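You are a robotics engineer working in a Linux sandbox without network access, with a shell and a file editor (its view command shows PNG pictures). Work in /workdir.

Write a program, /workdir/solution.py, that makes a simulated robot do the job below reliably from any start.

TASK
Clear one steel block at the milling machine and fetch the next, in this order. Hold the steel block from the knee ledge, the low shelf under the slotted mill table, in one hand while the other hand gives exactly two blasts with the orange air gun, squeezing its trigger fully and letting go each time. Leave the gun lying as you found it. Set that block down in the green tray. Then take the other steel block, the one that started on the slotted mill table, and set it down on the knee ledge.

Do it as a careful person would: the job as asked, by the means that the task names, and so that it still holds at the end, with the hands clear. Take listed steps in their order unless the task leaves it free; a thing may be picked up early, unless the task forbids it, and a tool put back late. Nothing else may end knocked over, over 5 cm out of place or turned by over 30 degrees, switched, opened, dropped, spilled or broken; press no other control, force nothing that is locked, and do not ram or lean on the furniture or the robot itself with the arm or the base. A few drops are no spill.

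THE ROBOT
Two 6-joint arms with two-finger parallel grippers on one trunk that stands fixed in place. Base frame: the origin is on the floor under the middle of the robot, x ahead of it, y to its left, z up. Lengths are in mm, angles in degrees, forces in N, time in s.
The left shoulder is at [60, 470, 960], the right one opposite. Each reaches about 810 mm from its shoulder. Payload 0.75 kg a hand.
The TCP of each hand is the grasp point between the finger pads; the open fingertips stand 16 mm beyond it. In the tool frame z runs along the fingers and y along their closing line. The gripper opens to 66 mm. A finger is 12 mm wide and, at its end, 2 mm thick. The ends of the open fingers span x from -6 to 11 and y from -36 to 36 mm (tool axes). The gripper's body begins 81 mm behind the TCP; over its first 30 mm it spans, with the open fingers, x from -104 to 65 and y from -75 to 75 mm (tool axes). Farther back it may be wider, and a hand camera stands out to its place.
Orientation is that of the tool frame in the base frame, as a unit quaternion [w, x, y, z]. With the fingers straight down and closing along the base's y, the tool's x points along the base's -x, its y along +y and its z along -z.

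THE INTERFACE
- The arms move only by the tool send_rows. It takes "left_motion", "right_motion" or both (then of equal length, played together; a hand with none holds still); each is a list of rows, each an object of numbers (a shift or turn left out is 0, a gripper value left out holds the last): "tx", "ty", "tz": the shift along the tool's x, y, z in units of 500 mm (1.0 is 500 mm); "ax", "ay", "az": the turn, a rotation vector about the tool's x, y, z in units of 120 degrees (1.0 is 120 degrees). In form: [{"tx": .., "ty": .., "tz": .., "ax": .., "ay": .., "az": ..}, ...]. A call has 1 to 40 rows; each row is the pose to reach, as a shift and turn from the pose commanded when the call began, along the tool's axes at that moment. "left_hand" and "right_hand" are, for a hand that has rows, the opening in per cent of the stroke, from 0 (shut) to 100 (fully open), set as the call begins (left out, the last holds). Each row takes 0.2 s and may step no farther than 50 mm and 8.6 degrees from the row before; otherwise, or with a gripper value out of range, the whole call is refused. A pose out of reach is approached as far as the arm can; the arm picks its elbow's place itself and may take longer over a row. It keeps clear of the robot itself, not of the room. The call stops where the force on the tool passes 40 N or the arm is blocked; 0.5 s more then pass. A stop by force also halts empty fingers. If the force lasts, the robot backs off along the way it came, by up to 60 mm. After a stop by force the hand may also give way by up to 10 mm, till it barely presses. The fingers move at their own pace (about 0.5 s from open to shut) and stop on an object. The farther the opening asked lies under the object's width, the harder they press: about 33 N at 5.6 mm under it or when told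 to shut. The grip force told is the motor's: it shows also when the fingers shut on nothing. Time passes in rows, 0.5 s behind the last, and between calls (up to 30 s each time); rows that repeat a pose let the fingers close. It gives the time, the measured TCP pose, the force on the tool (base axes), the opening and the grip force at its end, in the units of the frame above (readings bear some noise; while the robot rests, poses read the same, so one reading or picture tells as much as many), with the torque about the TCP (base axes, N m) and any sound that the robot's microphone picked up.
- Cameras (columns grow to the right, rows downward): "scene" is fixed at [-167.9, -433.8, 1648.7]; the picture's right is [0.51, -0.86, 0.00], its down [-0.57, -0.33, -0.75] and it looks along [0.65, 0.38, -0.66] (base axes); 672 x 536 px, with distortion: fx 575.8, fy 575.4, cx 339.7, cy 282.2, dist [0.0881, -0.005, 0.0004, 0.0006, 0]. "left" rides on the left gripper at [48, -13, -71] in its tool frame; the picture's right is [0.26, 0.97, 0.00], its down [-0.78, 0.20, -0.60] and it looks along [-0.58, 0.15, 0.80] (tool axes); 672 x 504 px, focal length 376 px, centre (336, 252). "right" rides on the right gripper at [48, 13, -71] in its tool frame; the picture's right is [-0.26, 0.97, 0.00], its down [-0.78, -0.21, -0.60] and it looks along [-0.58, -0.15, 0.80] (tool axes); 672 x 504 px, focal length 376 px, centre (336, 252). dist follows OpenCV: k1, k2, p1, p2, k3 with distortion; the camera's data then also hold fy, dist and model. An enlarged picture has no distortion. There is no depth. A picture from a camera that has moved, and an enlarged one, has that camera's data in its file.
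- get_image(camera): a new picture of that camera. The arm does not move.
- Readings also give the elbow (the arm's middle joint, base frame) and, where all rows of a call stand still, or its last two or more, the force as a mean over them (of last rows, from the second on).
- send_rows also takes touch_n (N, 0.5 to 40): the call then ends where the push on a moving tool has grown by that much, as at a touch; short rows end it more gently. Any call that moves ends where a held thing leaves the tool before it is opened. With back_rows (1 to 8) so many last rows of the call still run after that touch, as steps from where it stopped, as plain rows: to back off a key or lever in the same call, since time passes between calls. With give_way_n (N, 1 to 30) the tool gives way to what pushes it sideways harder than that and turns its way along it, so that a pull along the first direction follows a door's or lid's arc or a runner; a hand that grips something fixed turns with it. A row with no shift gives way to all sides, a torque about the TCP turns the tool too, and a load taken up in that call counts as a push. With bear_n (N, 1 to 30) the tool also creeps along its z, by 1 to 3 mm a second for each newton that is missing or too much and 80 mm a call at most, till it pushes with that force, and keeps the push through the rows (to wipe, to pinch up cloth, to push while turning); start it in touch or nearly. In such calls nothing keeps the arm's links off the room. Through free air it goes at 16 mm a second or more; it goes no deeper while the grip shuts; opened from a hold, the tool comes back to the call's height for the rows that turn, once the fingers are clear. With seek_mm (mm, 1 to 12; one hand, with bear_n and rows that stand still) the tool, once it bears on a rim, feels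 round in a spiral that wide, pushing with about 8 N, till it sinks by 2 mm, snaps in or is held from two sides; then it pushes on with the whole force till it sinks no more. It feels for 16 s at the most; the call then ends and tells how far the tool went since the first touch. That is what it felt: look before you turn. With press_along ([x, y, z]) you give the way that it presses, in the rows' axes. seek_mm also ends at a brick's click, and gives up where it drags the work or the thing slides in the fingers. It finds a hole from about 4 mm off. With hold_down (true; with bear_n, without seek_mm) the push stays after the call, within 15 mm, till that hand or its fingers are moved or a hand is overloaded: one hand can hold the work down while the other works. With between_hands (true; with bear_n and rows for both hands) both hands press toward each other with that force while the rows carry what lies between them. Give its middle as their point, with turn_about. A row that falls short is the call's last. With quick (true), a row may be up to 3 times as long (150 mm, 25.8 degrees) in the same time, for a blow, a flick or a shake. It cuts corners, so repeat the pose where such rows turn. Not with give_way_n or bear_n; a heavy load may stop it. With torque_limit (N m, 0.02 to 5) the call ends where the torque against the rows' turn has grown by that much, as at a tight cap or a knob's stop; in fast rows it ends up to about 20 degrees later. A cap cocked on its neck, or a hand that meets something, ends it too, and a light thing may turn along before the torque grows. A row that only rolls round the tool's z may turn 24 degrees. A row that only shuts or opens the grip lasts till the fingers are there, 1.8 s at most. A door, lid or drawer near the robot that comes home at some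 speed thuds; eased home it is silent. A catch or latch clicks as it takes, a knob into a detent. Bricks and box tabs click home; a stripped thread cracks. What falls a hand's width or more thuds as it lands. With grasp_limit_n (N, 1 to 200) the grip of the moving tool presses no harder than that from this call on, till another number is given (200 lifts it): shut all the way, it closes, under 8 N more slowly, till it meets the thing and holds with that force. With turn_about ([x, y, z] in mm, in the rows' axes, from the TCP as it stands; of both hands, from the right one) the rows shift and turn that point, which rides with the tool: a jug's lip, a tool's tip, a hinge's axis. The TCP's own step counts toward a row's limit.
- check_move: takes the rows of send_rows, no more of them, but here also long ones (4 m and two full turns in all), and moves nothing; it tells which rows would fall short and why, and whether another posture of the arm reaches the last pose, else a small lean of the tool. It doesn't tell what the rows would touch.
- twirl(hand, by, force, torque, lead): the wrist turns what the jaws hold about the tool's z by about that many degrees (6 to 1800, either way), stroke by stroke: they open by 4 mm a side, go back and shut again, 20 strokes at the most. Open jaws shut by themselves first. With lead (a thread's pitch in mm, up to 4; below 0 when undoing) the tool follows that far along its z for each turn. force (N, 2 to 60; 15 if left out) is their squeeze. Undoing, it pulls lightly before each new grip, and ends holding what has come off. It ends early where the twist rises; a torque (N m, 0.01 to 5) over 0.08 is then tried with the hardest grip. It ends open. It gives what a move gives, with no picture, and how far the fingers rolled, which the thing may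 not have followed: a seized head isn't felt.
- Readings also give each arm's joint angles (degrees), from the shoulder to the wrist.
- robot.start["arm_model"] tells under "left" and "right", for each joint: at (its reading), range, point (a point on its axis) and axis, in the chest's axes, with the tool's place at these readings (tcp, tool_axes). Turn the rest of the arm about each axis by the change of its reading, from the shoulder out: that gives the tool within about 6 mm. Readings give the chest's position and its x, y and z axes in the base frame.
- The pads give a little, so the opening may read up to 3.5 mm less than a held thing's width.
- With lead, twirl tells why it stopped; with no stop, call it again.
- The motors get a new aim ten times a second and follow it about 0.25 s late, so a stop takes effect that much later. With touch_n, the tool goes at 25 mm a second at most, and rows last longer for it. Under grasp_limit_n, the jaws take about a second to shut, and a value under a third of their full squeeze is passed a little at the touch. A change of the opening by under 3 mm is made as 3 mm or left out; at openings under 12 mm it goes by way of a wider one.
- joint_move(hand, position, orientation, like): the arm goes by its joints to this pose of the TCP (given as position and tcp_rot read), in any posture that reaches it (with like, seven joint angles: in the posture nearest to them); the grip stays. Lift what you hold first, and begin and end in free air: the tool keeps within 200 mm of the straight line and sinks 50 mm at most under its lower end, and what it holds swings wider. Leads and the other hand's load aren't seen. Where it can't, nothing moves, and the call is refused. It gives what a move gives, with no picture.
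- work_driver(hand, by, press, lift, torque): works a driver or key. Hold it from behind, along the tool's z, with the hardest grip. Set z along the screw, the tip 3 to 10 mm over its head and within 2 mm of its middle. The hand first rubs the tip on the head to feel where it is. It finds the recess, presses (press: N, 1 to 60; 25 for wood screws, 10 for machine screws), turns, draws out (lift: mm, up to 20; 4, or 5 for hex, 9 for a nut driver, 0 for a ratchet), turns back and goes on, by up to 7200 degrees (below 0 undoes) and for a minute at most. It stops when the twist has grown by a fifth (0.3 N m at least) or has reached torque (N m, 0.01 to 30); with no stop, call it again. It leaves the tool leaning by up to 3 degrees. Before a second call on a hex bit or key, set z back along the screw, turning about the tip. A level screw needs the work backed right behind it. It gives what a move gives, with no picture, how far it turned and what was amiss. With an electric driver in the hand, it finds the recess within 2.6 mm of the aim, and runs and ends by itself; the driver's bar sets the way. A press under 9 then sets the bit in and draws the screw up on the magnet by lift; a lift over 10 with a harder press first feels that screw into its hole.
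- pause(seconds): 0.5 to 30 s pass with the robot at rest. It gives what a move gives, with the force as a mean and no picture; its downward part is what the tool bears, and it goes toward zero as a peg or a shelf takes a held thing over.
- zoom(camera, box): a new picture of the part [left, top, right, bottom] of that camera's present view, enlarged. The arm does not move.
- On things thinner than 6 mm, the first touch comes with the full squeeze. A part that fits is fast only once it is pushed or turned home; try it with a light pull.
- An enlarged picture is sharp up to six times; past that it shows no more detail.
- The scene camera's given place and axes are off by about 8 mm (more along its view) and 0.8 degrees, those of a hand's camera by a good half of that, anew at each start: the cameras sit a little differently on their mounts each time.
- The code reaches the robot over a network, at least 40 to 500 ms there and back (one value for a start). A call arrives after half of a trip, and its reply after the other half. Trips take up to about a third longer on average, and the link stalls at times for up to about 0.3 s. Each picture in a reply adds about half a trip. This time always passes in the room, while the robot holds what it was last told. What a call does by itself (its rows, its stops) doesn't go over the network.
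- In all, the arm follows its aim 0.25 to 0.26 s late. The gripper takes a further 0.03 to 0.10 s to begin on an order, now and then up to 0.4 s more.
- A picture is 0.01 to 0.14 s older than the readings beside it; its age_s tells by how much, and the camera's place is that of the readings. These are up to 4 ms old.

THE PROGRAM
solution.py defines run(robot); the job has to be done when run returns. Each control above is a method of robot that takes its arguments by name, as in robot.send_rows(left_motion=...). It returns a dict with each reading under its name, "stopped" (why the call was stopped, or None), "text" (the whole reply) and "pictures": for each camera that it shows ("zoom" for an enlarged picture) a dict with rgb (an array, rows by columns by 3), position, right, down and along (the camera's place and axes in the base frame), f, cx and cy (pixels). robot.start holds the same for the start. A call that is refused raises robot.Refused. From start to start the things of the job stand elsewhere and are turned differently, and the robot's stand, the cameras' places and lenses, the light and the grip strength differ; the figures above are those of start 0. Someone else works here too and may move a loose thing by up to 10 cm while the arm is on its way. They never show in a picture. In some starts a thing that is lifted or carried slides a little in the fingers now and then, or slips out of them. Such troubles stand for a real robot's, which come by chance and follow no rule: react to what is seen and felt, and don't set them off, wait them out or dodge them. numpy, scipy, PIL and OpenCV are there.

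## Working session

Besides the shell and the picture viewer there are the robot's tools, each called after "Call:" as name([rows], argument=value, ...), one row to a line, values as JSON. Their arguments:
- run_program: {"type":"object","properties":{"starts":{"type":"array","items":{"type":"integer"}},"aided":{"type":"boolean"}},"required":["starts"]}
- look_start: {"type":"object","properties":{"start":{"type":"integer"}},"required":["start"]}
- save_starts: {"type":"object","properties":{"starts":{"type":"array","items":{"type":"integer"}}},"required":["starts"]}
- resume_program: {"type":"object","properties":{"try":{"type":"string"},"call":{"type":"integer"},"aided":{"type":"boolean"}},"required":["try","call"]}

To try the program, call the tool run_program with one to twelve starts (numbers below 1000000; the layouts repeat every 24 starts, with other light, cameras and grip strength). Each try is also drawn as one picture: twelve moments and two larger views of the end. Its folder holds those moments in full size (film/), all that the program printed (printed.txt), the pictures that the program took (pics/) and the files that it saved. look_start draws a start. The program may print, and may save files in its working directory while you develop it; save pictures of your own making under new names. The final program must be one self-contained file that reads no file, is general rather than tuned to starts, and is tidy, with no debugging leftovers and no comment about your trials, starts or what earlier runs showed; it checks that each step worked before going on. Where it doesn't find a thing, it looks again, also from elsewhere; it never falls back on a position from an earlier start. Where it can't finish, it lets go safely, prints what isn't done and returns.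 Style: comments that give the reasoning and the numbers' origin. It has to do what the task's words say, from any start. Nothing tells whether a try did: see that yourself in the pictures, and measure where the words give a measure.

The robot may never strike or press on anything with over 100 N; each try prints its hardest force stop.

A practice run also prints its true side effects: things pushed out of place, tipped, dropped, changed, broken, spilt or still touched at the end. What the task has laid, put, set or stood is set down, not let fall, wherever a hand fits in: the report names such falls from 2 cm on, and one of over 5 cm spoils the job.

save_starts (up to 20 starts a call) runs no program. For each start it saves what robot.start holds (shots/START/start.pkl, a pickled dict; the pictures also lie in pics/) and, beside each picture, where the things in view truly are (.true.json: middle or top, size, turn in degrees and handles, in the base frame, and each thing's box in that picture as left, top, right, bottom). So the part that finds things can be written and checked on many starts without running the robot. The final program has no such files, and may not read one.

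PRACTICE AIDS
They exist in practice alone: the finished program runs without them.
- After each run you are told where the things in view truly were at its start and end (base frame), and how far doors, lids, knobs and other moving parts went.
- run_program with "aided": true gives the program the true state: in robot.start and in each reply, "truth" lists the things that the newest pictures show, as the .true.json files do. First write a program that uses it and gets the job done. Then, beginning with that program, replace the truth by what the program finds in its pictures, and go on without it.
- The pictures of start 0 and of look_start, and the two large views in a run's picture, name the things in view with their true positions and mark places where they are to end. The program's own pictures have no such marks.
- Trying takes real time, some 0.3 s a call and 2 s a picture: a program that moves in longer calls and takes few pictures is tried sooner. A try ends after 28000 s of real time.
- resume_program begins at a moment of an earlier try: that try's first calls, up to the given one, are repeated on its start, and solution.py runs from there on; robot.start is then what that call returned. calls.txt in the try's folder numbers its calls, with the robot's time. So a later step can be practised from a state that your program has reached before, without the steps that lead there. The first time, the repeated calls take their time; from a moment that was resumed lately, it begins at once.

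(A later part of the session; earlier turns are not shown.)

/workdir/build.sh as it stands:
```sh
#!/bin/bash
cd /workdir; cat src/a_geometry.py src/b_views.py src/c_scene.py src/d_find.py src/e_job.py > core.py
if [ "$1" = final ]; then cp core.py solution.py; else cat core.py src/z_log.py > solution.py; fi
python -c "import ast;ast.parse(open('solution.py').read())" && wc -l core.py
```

Call:
resume_program(try="011_start108", call=83, aided=true)

```text
start 108: the program ran to its end; ended at 214 s after 1 calls; force stops 0; side effects: block knee is still touched; picture: runs/019_start108/film.png
truly, at the start (base frame, mm): half-chamfered steel block middle [386.0, 72.0, 746.0], turned 179.0 degrees; orange air gun trigger middle [417.0, -134.0, 738.0], turned to -0.0 degrees (shut 0.0, open 14.0); green tray top [560.0, 205.0, 942.0], turned -91.0 degrees; raw steel block middle [505.0, -307.0, 958.0], turned -38.0 degrees; mill knee ledge top [400.0, -75.0, 728.0], turned -90.0 degrees; mains switch middle [458.0, -125.0, 1422.0], turned to 90.0 degrees (shut 0.0, open 90.0); green tray middle [560.0, 205.0, 954.0], turned -90.0 degrees; table lock lever middle [470.0, 65.0, 815.0], turned to 0.0 degrees (shut 0.0, open 70.0); spindle middle [625.0, -70.0, 1168.0], turned to 0.0 degrees (shut 0.0, open 360.0); mill table middle [599.0, -46.0, 911.0], slid to 0.0 (shut -60.0, open 60.0); quill middle [625.0, -70.0, 1292.0], slid to -0.0 (shut 0.0, open 60.0); saddle lock lever middle [463.0, -272.0, 805.0], turned to 0.0 degrees (shut 0.0, open 70.0); air blow gun middle [402.0, -101.0, 739.0], turned -94.0 degrees
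truly, at the end (base frame, mm): half-chamfered steel block middle [395.0, 61.0, 798.0], turned -177.0 degrees; orange air gun trigger middle [415.0, -137.0, 738.0], turned to -0.0 degrees (shut 0.0, open 14.0); green tray top [560.0, 205.0, 942.0], turned -91.0 degrees; raw steel block middle [505.0, -307.0, 958.0], turned -38.0 degrees; table lock lever middle [470.0, 65.0, 815.0], turned to 0.0 degrees (shut 0.0, open 70.0); air blow gun middle [400.0, -104.0, 739.0], turned -95.0 degrees; cross feed handwheel middle [306.0, -73.0, 645.0], turned to 0.0 degrees (shut 0.0, open 360.0); mill table middle [599.0, -46.0, 911.0], slid to 0.0 (shut -60.0, open 60.0); saddle middle [615.0, -75.0, 806.0], slid to 0.0 (shut -20.0, open 40.0); green tray middle [560.0, 205.0, 954.0], turned -90.0 degrees; flat file middle [631.0, -476.0, 947.0], turned -94.0 degrees; saddle lock lever middle [463.0, -272.0, 805.0], turned to 0.0 degrees (shut 0.0, open 70.0); right table handwheel middle [578.0, -586.0, 858.0], turned to 0.0 degrees (shut 0.0, open 360.0); spindle middle [625.0, -70.0, 1168.0], turned to 0.0 degrees (shut 0.0, open 360.0)
truly, parts that move: orange air gun trigger turns from 0 (shut) to 14 (open) degrees: -0 at the start, -0 to -0 on the way, -0 at the end; mains switch turns from 0 (shut) to 90 (open) degrees: 90 at the start, 90 to 90 on the way, 90 at the end; table lock lever turns from 0 (shut) to 70 (open) degrees: 0 at the start, 0 to 0 on the way, 0 at the end; spindle turns from 0 (shut) to 360 (open) degrees: 0 at the start, 0 to 0 on the way, 0 at the end; mill table slides from -60 (shut) to 60 (open) mm: 0 at the start, 0 to 0 on the way, 0 at the end; quill slides from 0 (shut) to 60 (open) mm: -0 at the start, -0 to -0 on the way, -0 at the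 end; saddle lock lever turns from 0 (shut) to 70 (open) degrees: 0 at the start, 0 to 0 on the way, 0 at the end; cross feed handwheel turns from 0 (shut) to 360 (open) degrees: 0 at the start, 0 to 0 on the way, 0 at the end
213.9 [388.  56. 806.] {'name': 'half-chamfered steel block', 'centre': [395.0, 61.0, 798.0], 'size': [42.0, 42.0, 36.0], 'yaw': -177.0, 'tilt': 0, 'foot_top_z': [780.0, 816.0]} 41.8 25.8
```

```bash
cd /workdir && ./build.sh; ls runs/019*/pics | tail -3
```

```text
1278 core.py
107_left.json
107_left.png
```

```bash
cd /workdir && ls && cat build.sh && wc -l src/*.py && cat src/a_geometry.py src/b_views.py
```

```text
anchor.py
ba.py
build.sh
cal0.py
cloud.py
core.py
dev.py
diag1.py
ed.py
errfit.py
exp1.py
exp2.py
fr.py
fr2.py
fr3.py
gunpose.py
kin.py
lg.py
m_.py
my
pics
plan_test.py
rect.py
runs
sfm.py
shots
sim.py
sim2.py
solution.py
src
start0
summ.py
t1.py
t10.py
t2.py
t3.py
t4.py
t5.py
t6.py
t7.py
t8.py
t9.py
tri.py
#!/bin/bash
cd /workdir; cat src/a_geometry.py src/b_views.py src/c_scene.py src/d_find.py src/e_job.py > core.py
if [ "$1" = final ]; then cp core.py solution.py; else cat core.py src/z_log.py > solution.py; fi
python -c "import ast;ast.parse(open('solution.py').read())" && wc -l core.py
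  306 src/a_geometry.py
  129 src/b_views.py
  141 src/c_scene.py
  134 src/d_find.py
  568 src/e_job.py
   32 src/z_aided.py
   30 src/z_log.py
 1340 total
"""Blow off a steel block at the milling machine, put it in the tray and fetch the next.

The hand cameras first calibrate both arms and find the machine. The left hand then holds the
block from the knee ledge before the nozzle while the right hand squeezes the air gun where it
lies, so that the gun never has to be laid back. The left hand sets its block in the tray and
the right hand brings the other one from the mill table to the ledge.

Lengths are in mm, angles in degrees; poses are 4 x 4 matrices in the base frame.
"""
import functools
import heapq
import itertools
import math

import cv2
import numpy as np
from scipy.optimize import minimize
from scipy.spatial import cKDTree
from scipy.spatial.transform import Rotation


class Trouble(Exception):
    """A step did not work; the text says which."""


class Stopped(Trouble):
    """The robot ended a move early: it met something, or lost what it held."""


class OutOfReach(Trouble):
    """One arm has no way to take a block; the other may have."""


# ------------------------------------------------------------------------------------ geometry

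def turn(axis, degrees):
    """Rotation about the axis 'x', 'y' or 'z'."""
    i, j = {'x': (1, 2), 'y': (2, 0), 'z': (0, 1)}[axis]
    c, s = math.cos(math.radians(degrees)), math.sin(math.radians(degrees))
    R = np.eye(3)
    R[i, i], R[i, j], R[j, i], R[j, j] = c, -s, s, c
    return R


def pose(position, R=np.eye(3)):
    T = np.eye(4)
    T[:3, :3], T[:3, 3] = R, position
    return T


def flat(x, y, z, yaw=0):
    """Pose of something that lies level."""
    return pose((x, y, z), turn('z', yaw))


def nudge(six):
    """A small pose change from a rotation vector and a shift."""
    return pose(six[3:], cv2.Rodrigues(np.radians(six[:3]))[0])


def difference(A, B):
    """Rotation vector and shift, in the axes of A, that lead from A to B."""
    D = np.linalg.inv(A) @ B
    return np.r_[Rotation.from_matrix(D[:3, :3]).as_rotvec(degrees=True), D[:3, 3]]


def gap(A, B):
    """Distance and angle between two poses."""
    six = difference(A, B)
    return np.linalg.norm(six[3:]), np.linalg.norm(six[:3])


def apply(T, points):
    return np.asarray(points, float) @ T[:3, :3].T + T[:3, 3]


def yaw_of(T):
    return math.degrees(math.atan2(T[1, 0], T[0, 0]))


def put(T, x=None, y=None, z=None):
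    """The same pose with some of its coordinates replaced."""
    return pose([old if new is None else new for old, new in zip(T[:3, 3], (x, y, z))], T[:3, :3])


def raised(T, height):
    return pose((0, 0, height)) @ T


def back(T, distance):
    """The tool drawn back along its fingers."""
    return T @ pose((0, 0, -distance))


def aim(heading, lean, roll=0, sway=0):
    """Fingers down, leaning their tips toward the heading; with roll 0 the camera looks that way."""
    return turn('z', heading) @ turn('x', sway) @ turn('y', 180 - lean) @ turn('z', roll)


def shell(x, y, z, step=12):
    """Points on the faces of a box."""
    axes = [np.linspace(a, b, math.ceil(abs(b - a) / step) + 1) for a, b in (x, y, z)]
    points = np.stack(np.meshgrid(*axes, indexing='ij'), -1)
    outer = np.ones(points.shape[:3], bool)
    outer[1:-1, 1:-1, 1:-1] = False
    return points[outer]


# ----------------------------------------------------------------------------------- the robot

# Link lengths and joint ranges are those of robot.start["arm_model"].
SHOULDER = {'left': np.array([60., 470, 960]), 'right': np.array([60., -470, 960])}
UPPER_ARM, FOREARM, HAND = np.array([60., 0, 300]), 300, 200
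STROKE = 66
# Some degrees inside the ranges leave room for the joints' errors. The wrist stays bent, since a
# straight one swings its neighbours round for a small step, and so does the elbow: near full
# stretch the joints' friction alone reads as the 40 N that stop a move.
LOWEST = np.array([-167, -96, 40, -167, 8, -167])
HIGHEST = np.array([167, 65, 170, 167, 120, 167])


def links(side, q):
    """Poses of the elbow, the forearm's end, the wrist and the tool for six joint angles."""
    upper = turn('z', q[0]) @ turn('y', q[1])
    elbow = pose(SHOULDER[side] + upper @ UPPER_ARM, upper @ turn('y', q[2]))
    forearm = elbow @ pose((0, 0, FOREARM), turn('z', q[3]))
    wrist = forearm @ pose((0, 0, 0), turn('y', q[4]))
    return elbow, forearm, wrist, wrist @ pose((0, 0, HAND), turn('z', q[5]))


def forward(side, q):
    return links(side, q)[3]


def solve(side, T, limits=True):
    """Joint angles (elbow up, wrist bent down) for a tool pose, or None if it is out of reach."""
    wrist = back(T, HAND)[:3, 3] - SHOULDER[side]
    reach, upper = np.linalg.norm(wrist), np.linalg.norm(UPPER_ARM)
    if not 50 < reach < upper + FOREARM:
        return None
    crank = math.atan2(UPPER_ARM[0], UPPER_ARM[2])
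    at_shoulder = math.acos((upper ** 2 + reach ** 2 - FOREARM ** 2) / (2 * upper * reach))
    at_elbow = math.acos((upper ** 2 + FOREARM ** 2 - reach ** 2) / (2 * upper * FOREARM))
    arm = np.degrees([math.atan2(wrist[1], wrist[0]),
                      math.acos(wrist[2] / reach) - at_shoulder - crank,
                      math.pi - at_elbow + crank])
    M = (turn('z', arm[0]) @ turn('y', arm[1] + arm[2])).T @ T[:3, :3]
    hand = np.degrees([math.atan2(M[1, 2], M[0, 2]),
                       math.atan2(math.hypot(M[0, 2], M[1, 2]), M[2, 2]),
                       math.atan2(M[2, 1], -M[2, 0])])
    q = np.r_[arm, hand]
    return q if not limits or ((q >= LOWEST) & (q <= HIGHEST)).all() else None


# A row may step 50 mm and 8.6 degrees; about half of that is kept for the friction's play.
STEP_MM, STEP_DEG = 24, 5


def swing(side, start, end):
    """Rows of joint angles that lead evenly from one posture to another."""
    count = max(1, math.ceil(np.abs(end - start).max() / STEP_DEG))
    while True:
        path = np.linspace(start, end, count + 1)
        poses = [forward(side, q) for q in path]
        excess = max(max(mm / STEP_MM, deg / STEP_DEG) for mm, deg in map(gap, poses, poses[1:]))
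        if excess <= 1:
            return list(path[1:])
        count = math.ceil(count * excess)


def trace(side, poses, step=STEP_MM, limits=True):
    """Rows of joint angles along straight lines through the poses, or None if the arm can't."""
    path = []
    for A, B in zip(poses, poses[1:]):
        six, (mm, deg) = difference(A, B), gap(A, B)
        count = max(1, math.ceil(max(mm / step, deg / STEP_DEG)))
        for k in range(1, count + 1):
            q = solve(side, A @ nudge(six * k / count), limits)
            if q is None or (path and np.abs(q - path[-1]).max() > 20):  # the wrist would flip
                return None
            path.append(q)
    return path


# The arm's outline, from the gripper's data sheet and pictures of it. In tool axes: the fingers'
# rail, its housing, the bracket with the box that stands out at -x, and the camera at +x.
GRIPPER = np.vstack([shell((-19, 19), (-75, 75), (-97, -81)),
                     shell((-32, 32), (-45, 45), (-97, -88)),
                     shell((-65, 18), (-20, 20), (-135, -97), 20),
                     shell((-21, 21), (-21, 21), (-23, 0)) @ turn('y', 25).T + (-82.5, 0, -104.6),
                     shell((42, 65), (-25, 25), (-88, -64))])
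LINKS = (shell((-16, 16), (-20, 20), (0, 200), 40),    # in the axes of the elbow,
         shell((-20, 20), (-36, 36), (-100, 18), 25),  # of the forearm's end
         shell((-45, 20), (-26, 26), (-18, 68), 25))   # and of the wrist


def finger_corners(opening, sign):
    """Corners of the wedge that one finger makes, tip first, in tool axes."""
    return np.array([(x, sign * (opening / 2 + y), z)
                     for xs, ys, z in (((-4, 8), (0, 3), 16), ((-20, 26), (0, 19), -45))
                     for x in xs for y in ys])


class Arm:
    """One arm, moved by true joint angles: the readings plus the offsets that the cameras found."""

    # A joint stays put until its command has crossed a band of friction. The band is added to
    # the command at each reversal; these are about 4/5 of the widths measured by moving each
    # joint to and fro, since too much would overshoot while too little is made up by settle().
    PLAY = np.array([0.3, 2.1, 0.7, 0.4, 0.4, 0.4])
    # What is left between reading and command is sag under weight, up to about these angles.
    MOST_SAG = np.array([1, 4, 3, 3, 3, 3])

    def __init__(self, robot, side):
        self.robot, self.side = robot, side
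        self.offsets, self.slack = np.zeros(6), np.zeros(6)
        self.sag = np.array([0, 1.2, 0.3, 0, 0, 0])  # the bands' middles with an empty hand
        self.load = None  # pose of the held block in tool axes
        # Rows count from the pose last commanded, which is unknown until one has been given.
        self.command = self.note(robot.start)
        self.note(robot.joint_move(hand=side, position=robot.start[side + '_position'],
                                   orientation=robot.start[side + '_tcp_rot'],
                                   like=robot.start[side + '_joint angles']))

    def note(self, reply):
        """Take in a reply; the pose is read more finely than the joints, so they come from it."""
        R = Rotation.from_quat(np.roll(reply[self.side + '_tcp_rot'], -1)).as_matrix()
        T = pose(reply[self.side + '_position'], R)
        self.reading = solve(self.side, T, limits=False)
        self.opening = reply[self.side + '_gripper_width']
        return T

    @property
    def joints(self):
        return self.reading + self.offsets

    @property
    def tool(self):
        return forward(self.side, self.joints)

    def send(self, poses, **more):
        """One call of send_rows, in its units of 120 degrees and 500 mm."""
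        keys, units = ('ax', 'ay', 'az', 'tx', 'ty', 'tz'), np.repeat([120, 500], 3)
        rows = [dict(zip(keys, (difference(self.command, T) / units).tolist())) for T in poses]
        reply = self.robot.send_rows(**{self.side + '_motion': rows}, **more)
        measured = self.note(reply)
        self.command = measured if reply['stopped'] else poses[-1]
        if reply['stopped']:
            raise Stopped(f"the {self.side} arm {reply['stopped']}")
        return reply

    def play(self, path, slower=1):
        """Run through rows of true joint angles."""
        last, poses = self.joints, [self.command]
        for q in path:
            step, last = q - last, q
            # The whole band is crossed within the first 0.2 degrees of a new direction.
            self.slack = np.clip(self.slack - 12 * step, -self.PLAY / 2, self.PLAY / 2)
            six = difference(poses[-1], forward(self.side, q - self.offsets - self.sag - self.slack))
            # With the band added, a row may be too long. And where the shoulder lifts against a
            # bending elbow, their friction reads as 30 N or more: above a degree a row, as 40.
            lifting = -step[1] if q[2] < 85 and step[2] > step[1] / 4 else 0
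            parts = slower * math.ceil(max(np.linalg.norm(six[3:]) / 45, np.linalg.norm(six[:3]) / 8,
                                           lifting, 1))
            poses += [poses[-1] @ nudge(six * (k + 1) / parts) for k in range(parts)]
        for first in range(1, len(poses), 40):
            self.send(poses[first:first + 40])
        self.sag = np.clip(self.sag + self.joints - last, -self.MOST_SAG, self.MOST_SAG)

    def follow(self, path):
        """Run through rows; a stop that may be due to friction alone gets one slower try."""
        try:
            self.play(path)
        except Stopped as stop:
            if 'force' not in str(stop) or self.joints[2] > 85:
                raise
            self.play(path[np.abs(np.array(path) - self.joints).max(1).argmin():], slower=3)

    def go(self, legs):
        """Follow the legs of a way. Their last rows are short, since a fast arm coasts on."""
        for leg in legs:
            before = ([self.joints] + leg)[-2]
            self.follow(leg[:-1] + [leg[-1] + share * (before - leg[-1]) for share in (0.5, 0.2, 0)])

    def glide(self, T, step=STEP_MM):
        """Go along a straight line; it has been planned within the limits, with room to spare."""
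        path = trace(self.side, [self.tool, T], step, limits=False)
        if path is None:
            raise Trouble(f'the {self.side} arm cannot reach a pose')
        self.follow(path)

    def settle(self, T, within=1.5, step=8):
        """Go slowly to a pose and correct until the readings agree with it."""
        for _ in range(6):
            self.glide(T, step=step)
            mm, deg = gap(self.tool, T)
            if mm < within and deg < within:
                return
        if mm > within + 3:
            raise Trouble(f'the {self.side} hand stays {mm:.0f} mm off its aim')

    def grip(self, opening):
        """Move the fingers alone; the row lasts until they have arrived or met something."""
        return self.send([self.command], **{self.side + '_hand': 100 * opening / STROKE})


# ------------------------------------------------------------------- pictures and calibration

class View:
    """A picture from a hand camera, with the camera's pose and the picture's SIFT features."""

    def __init__(self, arm):
        picture = arm.robot.get_image(camera=arm.side)['pictures'][arm.side]
        self.side, self.reading, self.rgb = arm.side, arm.reading, np.asarray(picture['rgb'])
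        # OpenCV puts pixel centres on whole numbers, the camera's data half a pixel farther.
        self.K = np.array([[picture['f'], 0, picture['cx'] - 0.5],
                           [0, picture['f'], picture['cy'] - 0.5], [0, 0, 1]])
        axes = np.column_stack([picture[name] for name in ('right', 'down', 'along')])
        self.camera = pose(picture['position'], Rotation.from_matrix(axes).as_matrix())
        self.mount = np.linalg.inv(forward(arm.side, arm.reading)) @ self.camera

        # What rides with the hand is blanked out; the rim covers the mount's error of 3 mm.
        riders = [finger_corners(arm.opening, sign) for sign in (-1, 1)]
        if arm.load is not None:
            riders.append(apply(arm.load, shell((-24, 24), (-24, 24), (-22, 22), 48)))
        hidden = np.zeros(self.rgb.shape[:2], np.uint8)
        for corners in riders:
            outline = self.pixels(apply(self.camera @ np.linalg.inv(self.mount), corners))
            cv2.fillConvexPoly(hidden, cv2.convexHull(outline.astype(np.int32)), 1)
        self.free = 1 - cv2.dilate(hidden, np.ones((25, 25), np.uint8))

        # The machine is dark, so the shadows are lifted and weak features are let in.
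        grey = (255 * (cv2.cvtColor(self.rgb, cv2.COLOR_RGB2GRAY) / 255) ** 0.6).astype(np.uint8)
        sift = cv2.SIFT_create(nfeatures=1500, contrastThreshold=0.015)
        keys, found = sift.detectAndCompute(grey, self.free)
        found = np.zeros((0, 128), np.float32) if found is None else found
        spots = np.array([key.pt for key in keys]).reshape(-1, 2) - 0.25  # SIFT's own bias
        self.rays = np.c_[spots, np.ones(len(spots))] @ np.linalg.inv(self.K).T
        self.features = np.sqrt(found / np.maximum(found.sum(1, keepdims=True), 1))

    def pixels(self, points):
        seen = apply(np.linalg.inv(self.camera), points) @ self.K.T
        return seen[..., :2] / np.maximum(seen[..., 2:], 1)

    def corrected(self, error):
        """The camera's pose for six joint offsets and six errors of its mount."""
        return forward(self.side, self.reading + error[:6]) @ self.mount @ nudge(error[6:])

    def shared_rays(self, other):
        """Rays of up to 60 features that both pictures show (mutual best, with Lowe's ratio)."""
        if min(len(self.rays), len(other.rays)) < 20:
            return None
        unlike = 2 - 2 * self.features @ other.features.T
        mine, theirs = np.arange(len(unlike)), unlike.argmin(1)
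        mutual, best = unlike.argmin(0)[theirs] == mine, unlike[mine, theirs]
        unlike[mine, theirs] = 4
        good = np.flatnonzero(mutual & (best < 0.8 ** 2 * unlike.min(1)))
        if len(good) < 15:
            return None
        good = good[np.linspace(0, len(good) - 1, min(60, len(good))).astype(int)]
        return self.rays[good], other.rays[theirs[good]]


class Calibration:
    """Finds the errors of the joints and camera mounts that make all pictures agree.

    The readings are off by degrees, which is centimetres at the ledge. But two rays to the same
    feature must meet, and the arms' known links give the scale, so no marker is needed.
    """

    # Spreads to expect: of the six joint offsets, of the mount's turn and shift, and of the flex
    # that is left in each single picture, as found by comparing readings with true poses.
    ARM = np.array([0.6, 0.6, 0.6, 1.5, 1.5, 2.2, 0.25, 0.25, 0.25, 3, 3, 3])
    FLEX = np.array([0.05, 0.05, 0.05, 0.4, 0.4, 0.4])

    def __init__(self):
        self.views, self.pairs = [], []
        self.state = np.zeros(24)  # left arm, right arm, then each picture, in units of the spreads

    def columns(self, side):
        return slice(0, 12) if side == 'left' else slice(12, 24)

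    def error(self, side):
        return self.state[self.columns(side)] * self.ARM

    def add(self, view):
        for index, other in enumerate(self.views):
            rays = view.shared_rays(other)
            if rays is not None:
                self.pairs.append((len(self.views), index, *rays))
        self.views.append(view)
        self.state = np.r_[self.state, np.zeros(6)]

    def place_cameras(self):
        for view, flex in zip(self.views, self.state[24:].reshape(-1, 6)):
            view.camera = view.corrected(self.error(view.side)) @ nudge(flex * self.FLEX)

    def slopes(self, index):
        """How each unknown turns (in radians) and shifts one camera, in base axes."""
        view = self.views[index]
        error = self.error(view.side)
        here, local = view.corrected(error), np.zeros((6, len(self.state)))
        local[:, self.columns(view.side)] = np.transpose(
            [difference(here, view.corrected(error + change)) for change in np.diag(self.ARM)])
        local[:, 24 + 6 * index:30 + 6 * index] = np.diag(self.FLEX)
        return np.vstack([here[:3, :3] @ np.radians(local[:3]), here[:3, :3] @ local[3:]])

    def refine(self, scales):
        """Gauss-Newton steps on the rays' misses in pixels; misses beyond the scale fade out.

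        Returns how many pairs of rays then meet within a pixel.
        """
        slopes = [self.slopes(index) for index in range(len(self.views))]
        for scale in scales:
            self.place_cameras()
            normal, gradient, meeting = np.eye(len(self.state)), self.state.copy(), 0
            for i, j, rays_i, rays_j in self.pairs:
                A, B = self.views[i].camera, self.views[j].camera
                a, b, base = rays_i @ A[:3, :3].T, rays_j @ B[:3, :3].T, B[:3, 3] - A[:3, 3]
                if np.linalg.norm(base) < 20:  # too near each other to tell anything
                    continue
                ta, tb, ab = np.cross(base, a), np.cross(base, b), np.cross(a, b)
                to_pixels = self.views[i].K[0, 0] / np.sqrt((ta ** 2 + tb ** 2).sum(1))
                miss = to_pixels * (ta * b).sum(1)
                J = to_pixels[:, None] * (np.c_[np.cross(tb, a), -ab] @ slopes[i]
                                          + np.c_[np.cross(b, ta), ab] @ slopes[j])
                weight = 1 / (max(scale, 1) * (1 + (miss / scale) ** 2)) ** 2
                normal += J.T @ (J * weight[:, None])
                gradient += J.T @ (weight * miss)
                meeting += (np.abs(miss) < 1).sum()
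            self.state -= np.linalg.solve(normal, gradient)
        self.place_cameras()
        return meeting
```

```bash
cd /workdir && cat src/c_scene.py src/d_find.py
```

```text
# ----------------------------------------------------------------------------------- the scene

# The shapes below were measured in calibrated pictures; where they stand is found at each run.
# The machine's axes: origin on the floor under the middle of the ledge's front edge, x into the
# machine. The table overhangs most of the ledge, so hands have to come in from the front.
LEDGE_Z, TABLE_Z = 728, 940
LEDGE_END, TABLE_FRONT = 170, 97
WAY_FRONT = 88  # the bright slideway at the back of the ledge
WAY_OUTLINE = [[(WAY_FRONT, -142), (142, -142), (142, 124), (WAY_FRONT, 124)]]
MACHINE = [((0, 390), (-LEDGE_END, LEDGE_END), (400, LEDGE_Z)),  # knee
           ((TABLE_FRONT, 400), (-486, 514), (882, TABLE_Z)),    # table
           ((132, 390), (-272, 266), (LEDGE_Z, 882)),            # saddle
           ((103, 140), (84, 163), (804, 828)),                  # table lock
           ((72, 140), (-211, -185), (782, 848)),                # saddle lock
           ((92, 140), (232, 272), (735, 790)),                  # air valve
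           ((-120, 0), (-80, 88), (560, 727)),                   # cross handwheel
           ((110, 300), (514, 640), (780, 965)),                 # left handwheel
           ((163, 310), (-68, 95), (TABLE_Z, 962)),              # fixture plate
           ((290, 335), (-100, -45), (TABLE_Z, 982)),            # its right clamp, which lies
           ((311, 356), (-168, -100), (TABLE_Z, 982)),           # aslant,
           ((311, 333), (-128, -106), (TABLE_Z, 1022)),          # and that clamp's stud
           ((285, 355), (90, 170), (TABLE_Z, 1022)),             # its left clamp
           ((100, 460), (-425, -382), (TABLE_Z, 968)),           # the file at the table's end
           ((197, 353), (-74, 82), (1100, 1330)),                # spindle with its cutter
           ((250, 300), (-21, 29), (1035, 1100)),                # and the cutter's stem
           ((95, 550), (-160, 170), (1320, 1800)),               # head
           ((400, 800), (-130, 140), (700, 1800))]               # column
STAND = ((-400, 177), (-700, 700), (780, 833))  # the robot's own, in the base frame

BLOCK_SIDE, BLOCK_HEIGHT = 42, 36  # a block's pose is that of its middle

# The tray's axes: origin under its middle, y along its long side.
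TRAY_RIM, TRAY_FLOOR = 28, 4
TRAY_OUTLINE = [[(-100, -130), (100, -130), (100, 130), (-100, 130)]]
TRAY = [((x - 5, x + 5), (-130, 130), (0, TRAY_RIM)) for x in (-95, 95)] + \
       [((-100, 100), (y - 5, y + 5), (0, TRAY_RIM)) for y in (-125, 125)]

# The gun's axes: origin on the ledge between the trigger's end and the back of the handle,
# y toward the nozzle. Its orange outline is that of the body and of the trigger.
GUN_HEIGHT, NOZZLE = 22, (-5, 191)
GUN_OUTLINE = [[(-26, 86), (-4, 86), (-7, 38), (17, -39), (13, -48), (-1, -52), (-11, -44),
                (-34, 15), (-29, 78)],
               [(-4, 63), (15, 35), (29, -4), (23, -6), (7, 31), (-5, 52)]]
GUN = [((-34, 10), (-52, 86), (0, GUN_HEIGHT)),  # body
       ((10, 29), (-52, 45), (0, 17)),           # trigger
       ((-20, -1), (86, 192), (0, 14)),          # tube
       ((0, 22), (-90, -52), (0, 16))]           # hose coupling

FIRST, SECOND = 'block from the ledge', 'block from the table'
AIR_GUN, GREEN_TRAY = 'air gun', 'green tray'
BLOCK = [((-21, 21), (-21, 21), (-18, 18))]
SHAPES = {FIRST: BLOCK, SECOND: BLOCK, AIR_GUN: GUN, GREEN_TRAY: TRAY}


AMPLE, SCANT = 20, 5  # free room that is safe (paths are kept to about 10 mm) and the least taken


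def outline_points(side, q, hand_points):
    """Points on an arm and on what its hand carries."""
    frames = links(side, q)
    return np.vstack([apply(T, part) for T, part in zip(frames, (*LINKS, hand_points))])


class Room:
    """Tells for joint angles how far an arm stays from boxes and from the other arm."""

    def __init__(self, side, boxes, other_arm, opening, load, close):
        self.side, self.other_arm = side, cKDTree(other_arm)
        limits = np.array([box for _, box in boxes], float)
        frames = np.array([np.linalg.inv(T @ pose(middle))
                           for (T, _), middle in zip(boxes, limits.mean(2))])
        self.into_boxes = frames[:, :3].transpose(2, 1, 0).reshape(4, -1)
        self.halves = (limits[:, :, 1] - limits[:, :, 0]).T / 2

        tips, roots = [], []
        for sign in (-1, 1):
            corners = finger_corners(opening, sign)
            for share in np.linspace(0, 1.6, 9):  # beyond their wedges the fingers run straight
                ring = corners[:4] + min(share, 1) * (corners[4:] - corners[:4])
                ring[:, 2] = 16 - 61 * share
                (tips if share < 0.5 else roots).append(ring)
        if load is not None:  # without the block's foot, which has to touch down
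            tips.append(apply(load, shell((-21, 21), (-21, 21), (-10, 18), 14)))
        self.points = np.vstack([GRIPPER, *roots, *tips])
        # In slow work close to things, each mm at the fingertips counts threefold.
        self.weights = np.ones(sum(map(len, LINKS)) + len(self.points))
        self.weights[-sum(map(len, tips)):] = 3 if close else 1

    def __call__(self, q):
        points = outline_points(self.side, q, self.points)
        local = points @ self.into_boxes[:3] + self.into_boxes[3]
        out = np.abs(local.reshape(len(points), 3, -1)) - self.halves
        distance = np.sqrt((np.maximum(out, 0) ** 2).sum(1)) + np.minimum(out.max(1), 0)
        # The points lie some 12 mm apart, so two outlines may be nearer than their points.
        to_arm = self.other_arm.query(points, distance_upper_bound=80)[0].min() - 6
        # A stretched elbow or wrist is avoided like a lack of room, from 63 and 25 degrees down.
        elbow = np.interp(q[2], (LOWEST[2], 55, 63, 103), (SCANT, SCANT + 2, AMPLE, 3 * AMPLE))
        return min((distance.min(1) * self.weights).min(), to_arm, elbow, q[4] - 5)

    def along(self, path):
        return -math.inf if path is None else min(map(self, path))

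    def route(self, start, goal, by_ways, risk=None):
        """Cost and legs of the best way between two poses, past any of the by-ways, or None.

        An empty hand swings its joints. A load goes along straight lines, which keep it level,
        and the risk of each place adds to the cost. This is an A* search that works a leg out
        only once it has become the most promising.
        """
        stops = [(T, solve(self.side, T, limits=False)) for T in (start, goal)]
        least = min(SCANT, *(self(q) - 1 for _, q in stops))
        stops += [(T, q) for T, q in ((T, solve(self.side, T)) for T in by_ways)
                  if q is not None and self(q) > 2 * SCANT]
        spots = np.array([np.r_[T[:3, 3] / STEP_MM, q / STEP_DEG] for T, q in stops])
        rows = np.abs(spots[:, None] - spots).max(2) + 3  # a halt takes as long as three rows
        queue, reached = [(0, 0, 0, 0, [])], {}
        while queue:
            bound, cost, there, here, legs = heapq.heappop(queue)
            if there in reached:
                continue
            if legs is None:
                (A, a), (B, b) = stops[here], stops[there]
                leg = trace(self.side, [A, B]) if risk else swing(self.side, a, b)
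                if not leg or self(leg[len(leg) // 2]) < least:  # most legs fail in their middle
                    continue
                rooms = np.array([self(q) for q in leg])
                if rooms.min() >= least:
                    # A row with just ample room costs as much as eight rows of detour.
                    more = 8 * (np.maximum(2 - rooms / AMPLE, 0) ** 3).sum()
                    if risk:
                        more += risk(np.linspace(A[:3, 3], B[:3, 3], len(leg) + 1)[1:]).sum()
                    heapq.heappush(queue, (bound + more, cost + more, there, here, reached[here] + [leg]))
            elif there == 1:
                return cost, legs
            else:
                reached[there] = legs
                for onward, more in enumerate(rows[there]):
                    heapq.heappush(queue, (cost + more + rows[onward, 1], cost + more, onward, there, None))
        return None


# ------------------------------------------------------------------------------ finding things

class Sheet:
    """A square grid on a level plane. Pictures redrawn on it show what lies there to scale."""

    def __init__(self, frame, half, cell):
        self.cell, count = cell, round(half / cell)
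        x, y = np.meshgrid(*[np.arange(-count, count + 1) * cell] * 2)
        self.middle, self.points = frame[:3, 3], apply(frame, np.dstack([x, y, 0 * x]))

    def draw(self, view, image, above=0):
        """The image on this grid, or on one so far above it, and where the view really shows it."""
        at = view.pixels(self.points + (0, 0, above)).astype(np.float32)
        pixels_per_cell = self.cell * view.K[0, 0] / np.linalg.norm(self.middle - view.camera[:3, 3])
        smooth = cv2.GaussianBlur(image.astype(np.float32), (0, 0), 0.4 * pixels_per_cell)
        drawn = cv2.remap(smooth, at, None, cv2.INTER_LINEAR, borderMode=cv2.BORDER_REPLICATE)
        return drawn, cv2.remap(view.free, at, None, cv2.INTER_NEAREST).astype(np.float32)

    def edges(self, view):
        """The brightness gradient along x and y, levelled off at 1 so that glare counts no more."""
        drawn, seen = self.draw(view, np.log(view.rgb.mean(2) + 10))
        down, across = np.gradient(cv2.GaussianBlur(drawn, (0, 0), 0.7))
        scale = seen / (np.hypot(down, across) + 0.05)  # thrice the grain of a dark picture
        return across * scale, down * scale, seen

    def stencil(self, outlines, half):
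        """Polygons filled in on a small grid of the same cell, as a filter kernel."""
        count = round(half / self.cell)
        kernel = np.zeros((2 * count + 1, 2 * count + 1), np.float32)
        for outline in outlines:
            cv2.fillPoly(kernel, [np.int32(np.round(np.divide(outline, self.cell) + count))], 1)
        return kernel


def best_match(score, near, reach, size, cell, turns, allowed=None):
    """Score and pose of the best fit within reach of a pose, for a thing of that radius.

    It tries the given turns, and then finer ones round the best. A slight pull toward the given
    pose settles what a partial view leaves open.
    """
    def search(centre, reach, angles):
        found = []
        for angle in angles:
            yaw = yaw_of(near) + angle
            sheet = Sheet(flat(*centre, yaw), reach + size, cell)
            away = np.linalg.norm(sheet.points - near[:3, 3], axis=2)
            values = score(sheet) - 2e-4 * (away + abs(angle))
            values[np.linalg.norm(sheet.points - centre, axis=2) > reach] = -1
            if allowed is not None:
                values[~allowed(sheet.points)] = -1
            index = np.unravel_index(values.argmax(), values.shape)
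            found.append((values[index], flat(*sheet.points[index], yaw), angle))
        return max(found, key=lambda match: match[0])

    _, rough, angle = search(near[:3, 3], reach, turns)
    return search(rough[:3, 3], 5 * cell, angle + np.linspace(-0.75, 0.75, 7) * turns.step)[:2]


def find_machine(views):
    """The machine's pose, from the edges of the bright slideway on the dark ledge."""
    def score(sheet):
        down, across = np.gradient(sheet.stencil(WAY_OUTLINE, 150))
        # The short ends fix y all alone, so they weigh as much as the long sides.
        down, across = down / np.abs(down).sum(), across / np.abs(across).sum()
        along_x, along_y, seen = np.sum([sheet.edges(view) for view in views], 0)
        seen = np.maximum(seen, 4)
        return (cv2.filter2D(along_x / seen, -1, across) + cv2.filter2D(along_y / seen, -1, down)) / 2

    # The strip stands 2 mm proud. The machine faces the robot somewhere within the arms' reach.
    quality, T = best_match(score, flat(400, 0, LEDGE_Z + 2), 300, 150, 2, range(-8, 9, 4))
    return quality, put(T, z=0)


def coloured(name, rgb):
    """Where a picture shows the colour of the gun or of the tray."""
    red, green, blue = cv2.GaussianBlur(rgb.astype(np.float32), (0, 0), 1).transpose(2, 0, 1)
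    if name == AIR_GUN:  # blue is 0.2 of red on the gun, and 0.6 on the brownest steel
        return (blue < 0.5 * red - 8) & (red > 1.1 * green)
    # The tray is 0.18 greener than grey, all else up to 0.05. At least a quarter of a picture is
    # grey (the fingers are), which gives the camera's own colour cast.
    greenness = (green - 0.6 * red - 0.4 * blue) / (green + 15)
    return greenness > np.percentile(greenness, 25) + 0.08


def find_coloured(name, views, near, reach, turns, allowed=None):
    """How well the coloured outline of the gun or the tray fits, and at which pose.

    A point belongs to the outline if it shows the colour both near the thing's foot and near its
    top; that takes away the sides, which widen the outline in a slanting view.
    """
    outline, heights, size, band, cell = ((GUN_OUTLINE, (7, 15), 100, 7, 1) if name == AIR_GUN
                                          else (TRAY_OUTLINE, (3, 25), 170, 36, 4))
    masks = [coloured(name, view.rgb) for view in views]

    def score(sheet):
        inside = sheet.stencil(outline, size)
        round_it = cv2.dilate(inside, np.ones((2 * band // cell + 1,) * 2)) - inside
        votes = seen = 0
        for view, mask in zip(views, masks):
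            drawn, shown = np.min([sheet.draw(view, mask, above) for above in heights], 0)
            votes, seen = votes + (2 * drawn - 1) * shown, seen + shown
        kernel = (inside / inside.sum() - round_it / round_it.sum()) / 2
        return cv2.filter2D(votes / np.maximum(seen, 1), -1, kernel)

    return best_match(score, near, reach, size, cell, turns, allowed)


def find_block(view, near, reach, surface, allowed, toppled=False):
    """Pose of a block that stands on a surface of that height, by the outline of its top face."""
    half_x, height = (BLOCK_HEIGHT // 2, BLOCK_SIDE) if toppled else (BLOCK_SIDE // 2, BLOCK_HEIGHT)
    x, y = np.meshgrid(*[np.arange(-8, 9.)] * 2)
    bore = np.abs(np.hypot(x, y) - 6) < 1  # the rim of the 12 mm hole through the top
    bore = bore / np.maximum(np.hypot(x, y), 1) / bore.sum()

    def score(sheet):
        along_x, along_y, seen = sheet.edges(view)
        sides = []
        for slope, box, axis, half in ((along_x, (1, 33), 1, half_x),
                                       (along_y, (2 * half_x - 9, 1), 0, BLOCK_SIDE // 2)):
            # Steel may be lighter or darker than what is behind it, but alike along one side.
            line = np.abs(cv2.blur(slope, box)) / np.maximum(cv2.blur(seen, box), 0.6)
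            sides += [np.roll(line, shift, axis) for shift in (-half, half)]
        # The weakest side counts extra, since the table's slots give two sides for nothing.
        square = (2 * np.mean(sides, 0) + np.min(sides, 0)) / 3
        if toppled:
            return square - 0.1
        return 0.65 * square + 0.35 * (cv2.filter2D(along_x, -1, x * bore)
                                       + cv2.filter2D(along_y, -1, y * bore))

    turns = range(-90, 90, 6) if toppled else range(-42, 48, 6)
    quality, T = best_match(score, put(near, z=surface + height), reach, 25, 1, turns, allowed)
    return quality, put(T, z=surface + height / 2)
```

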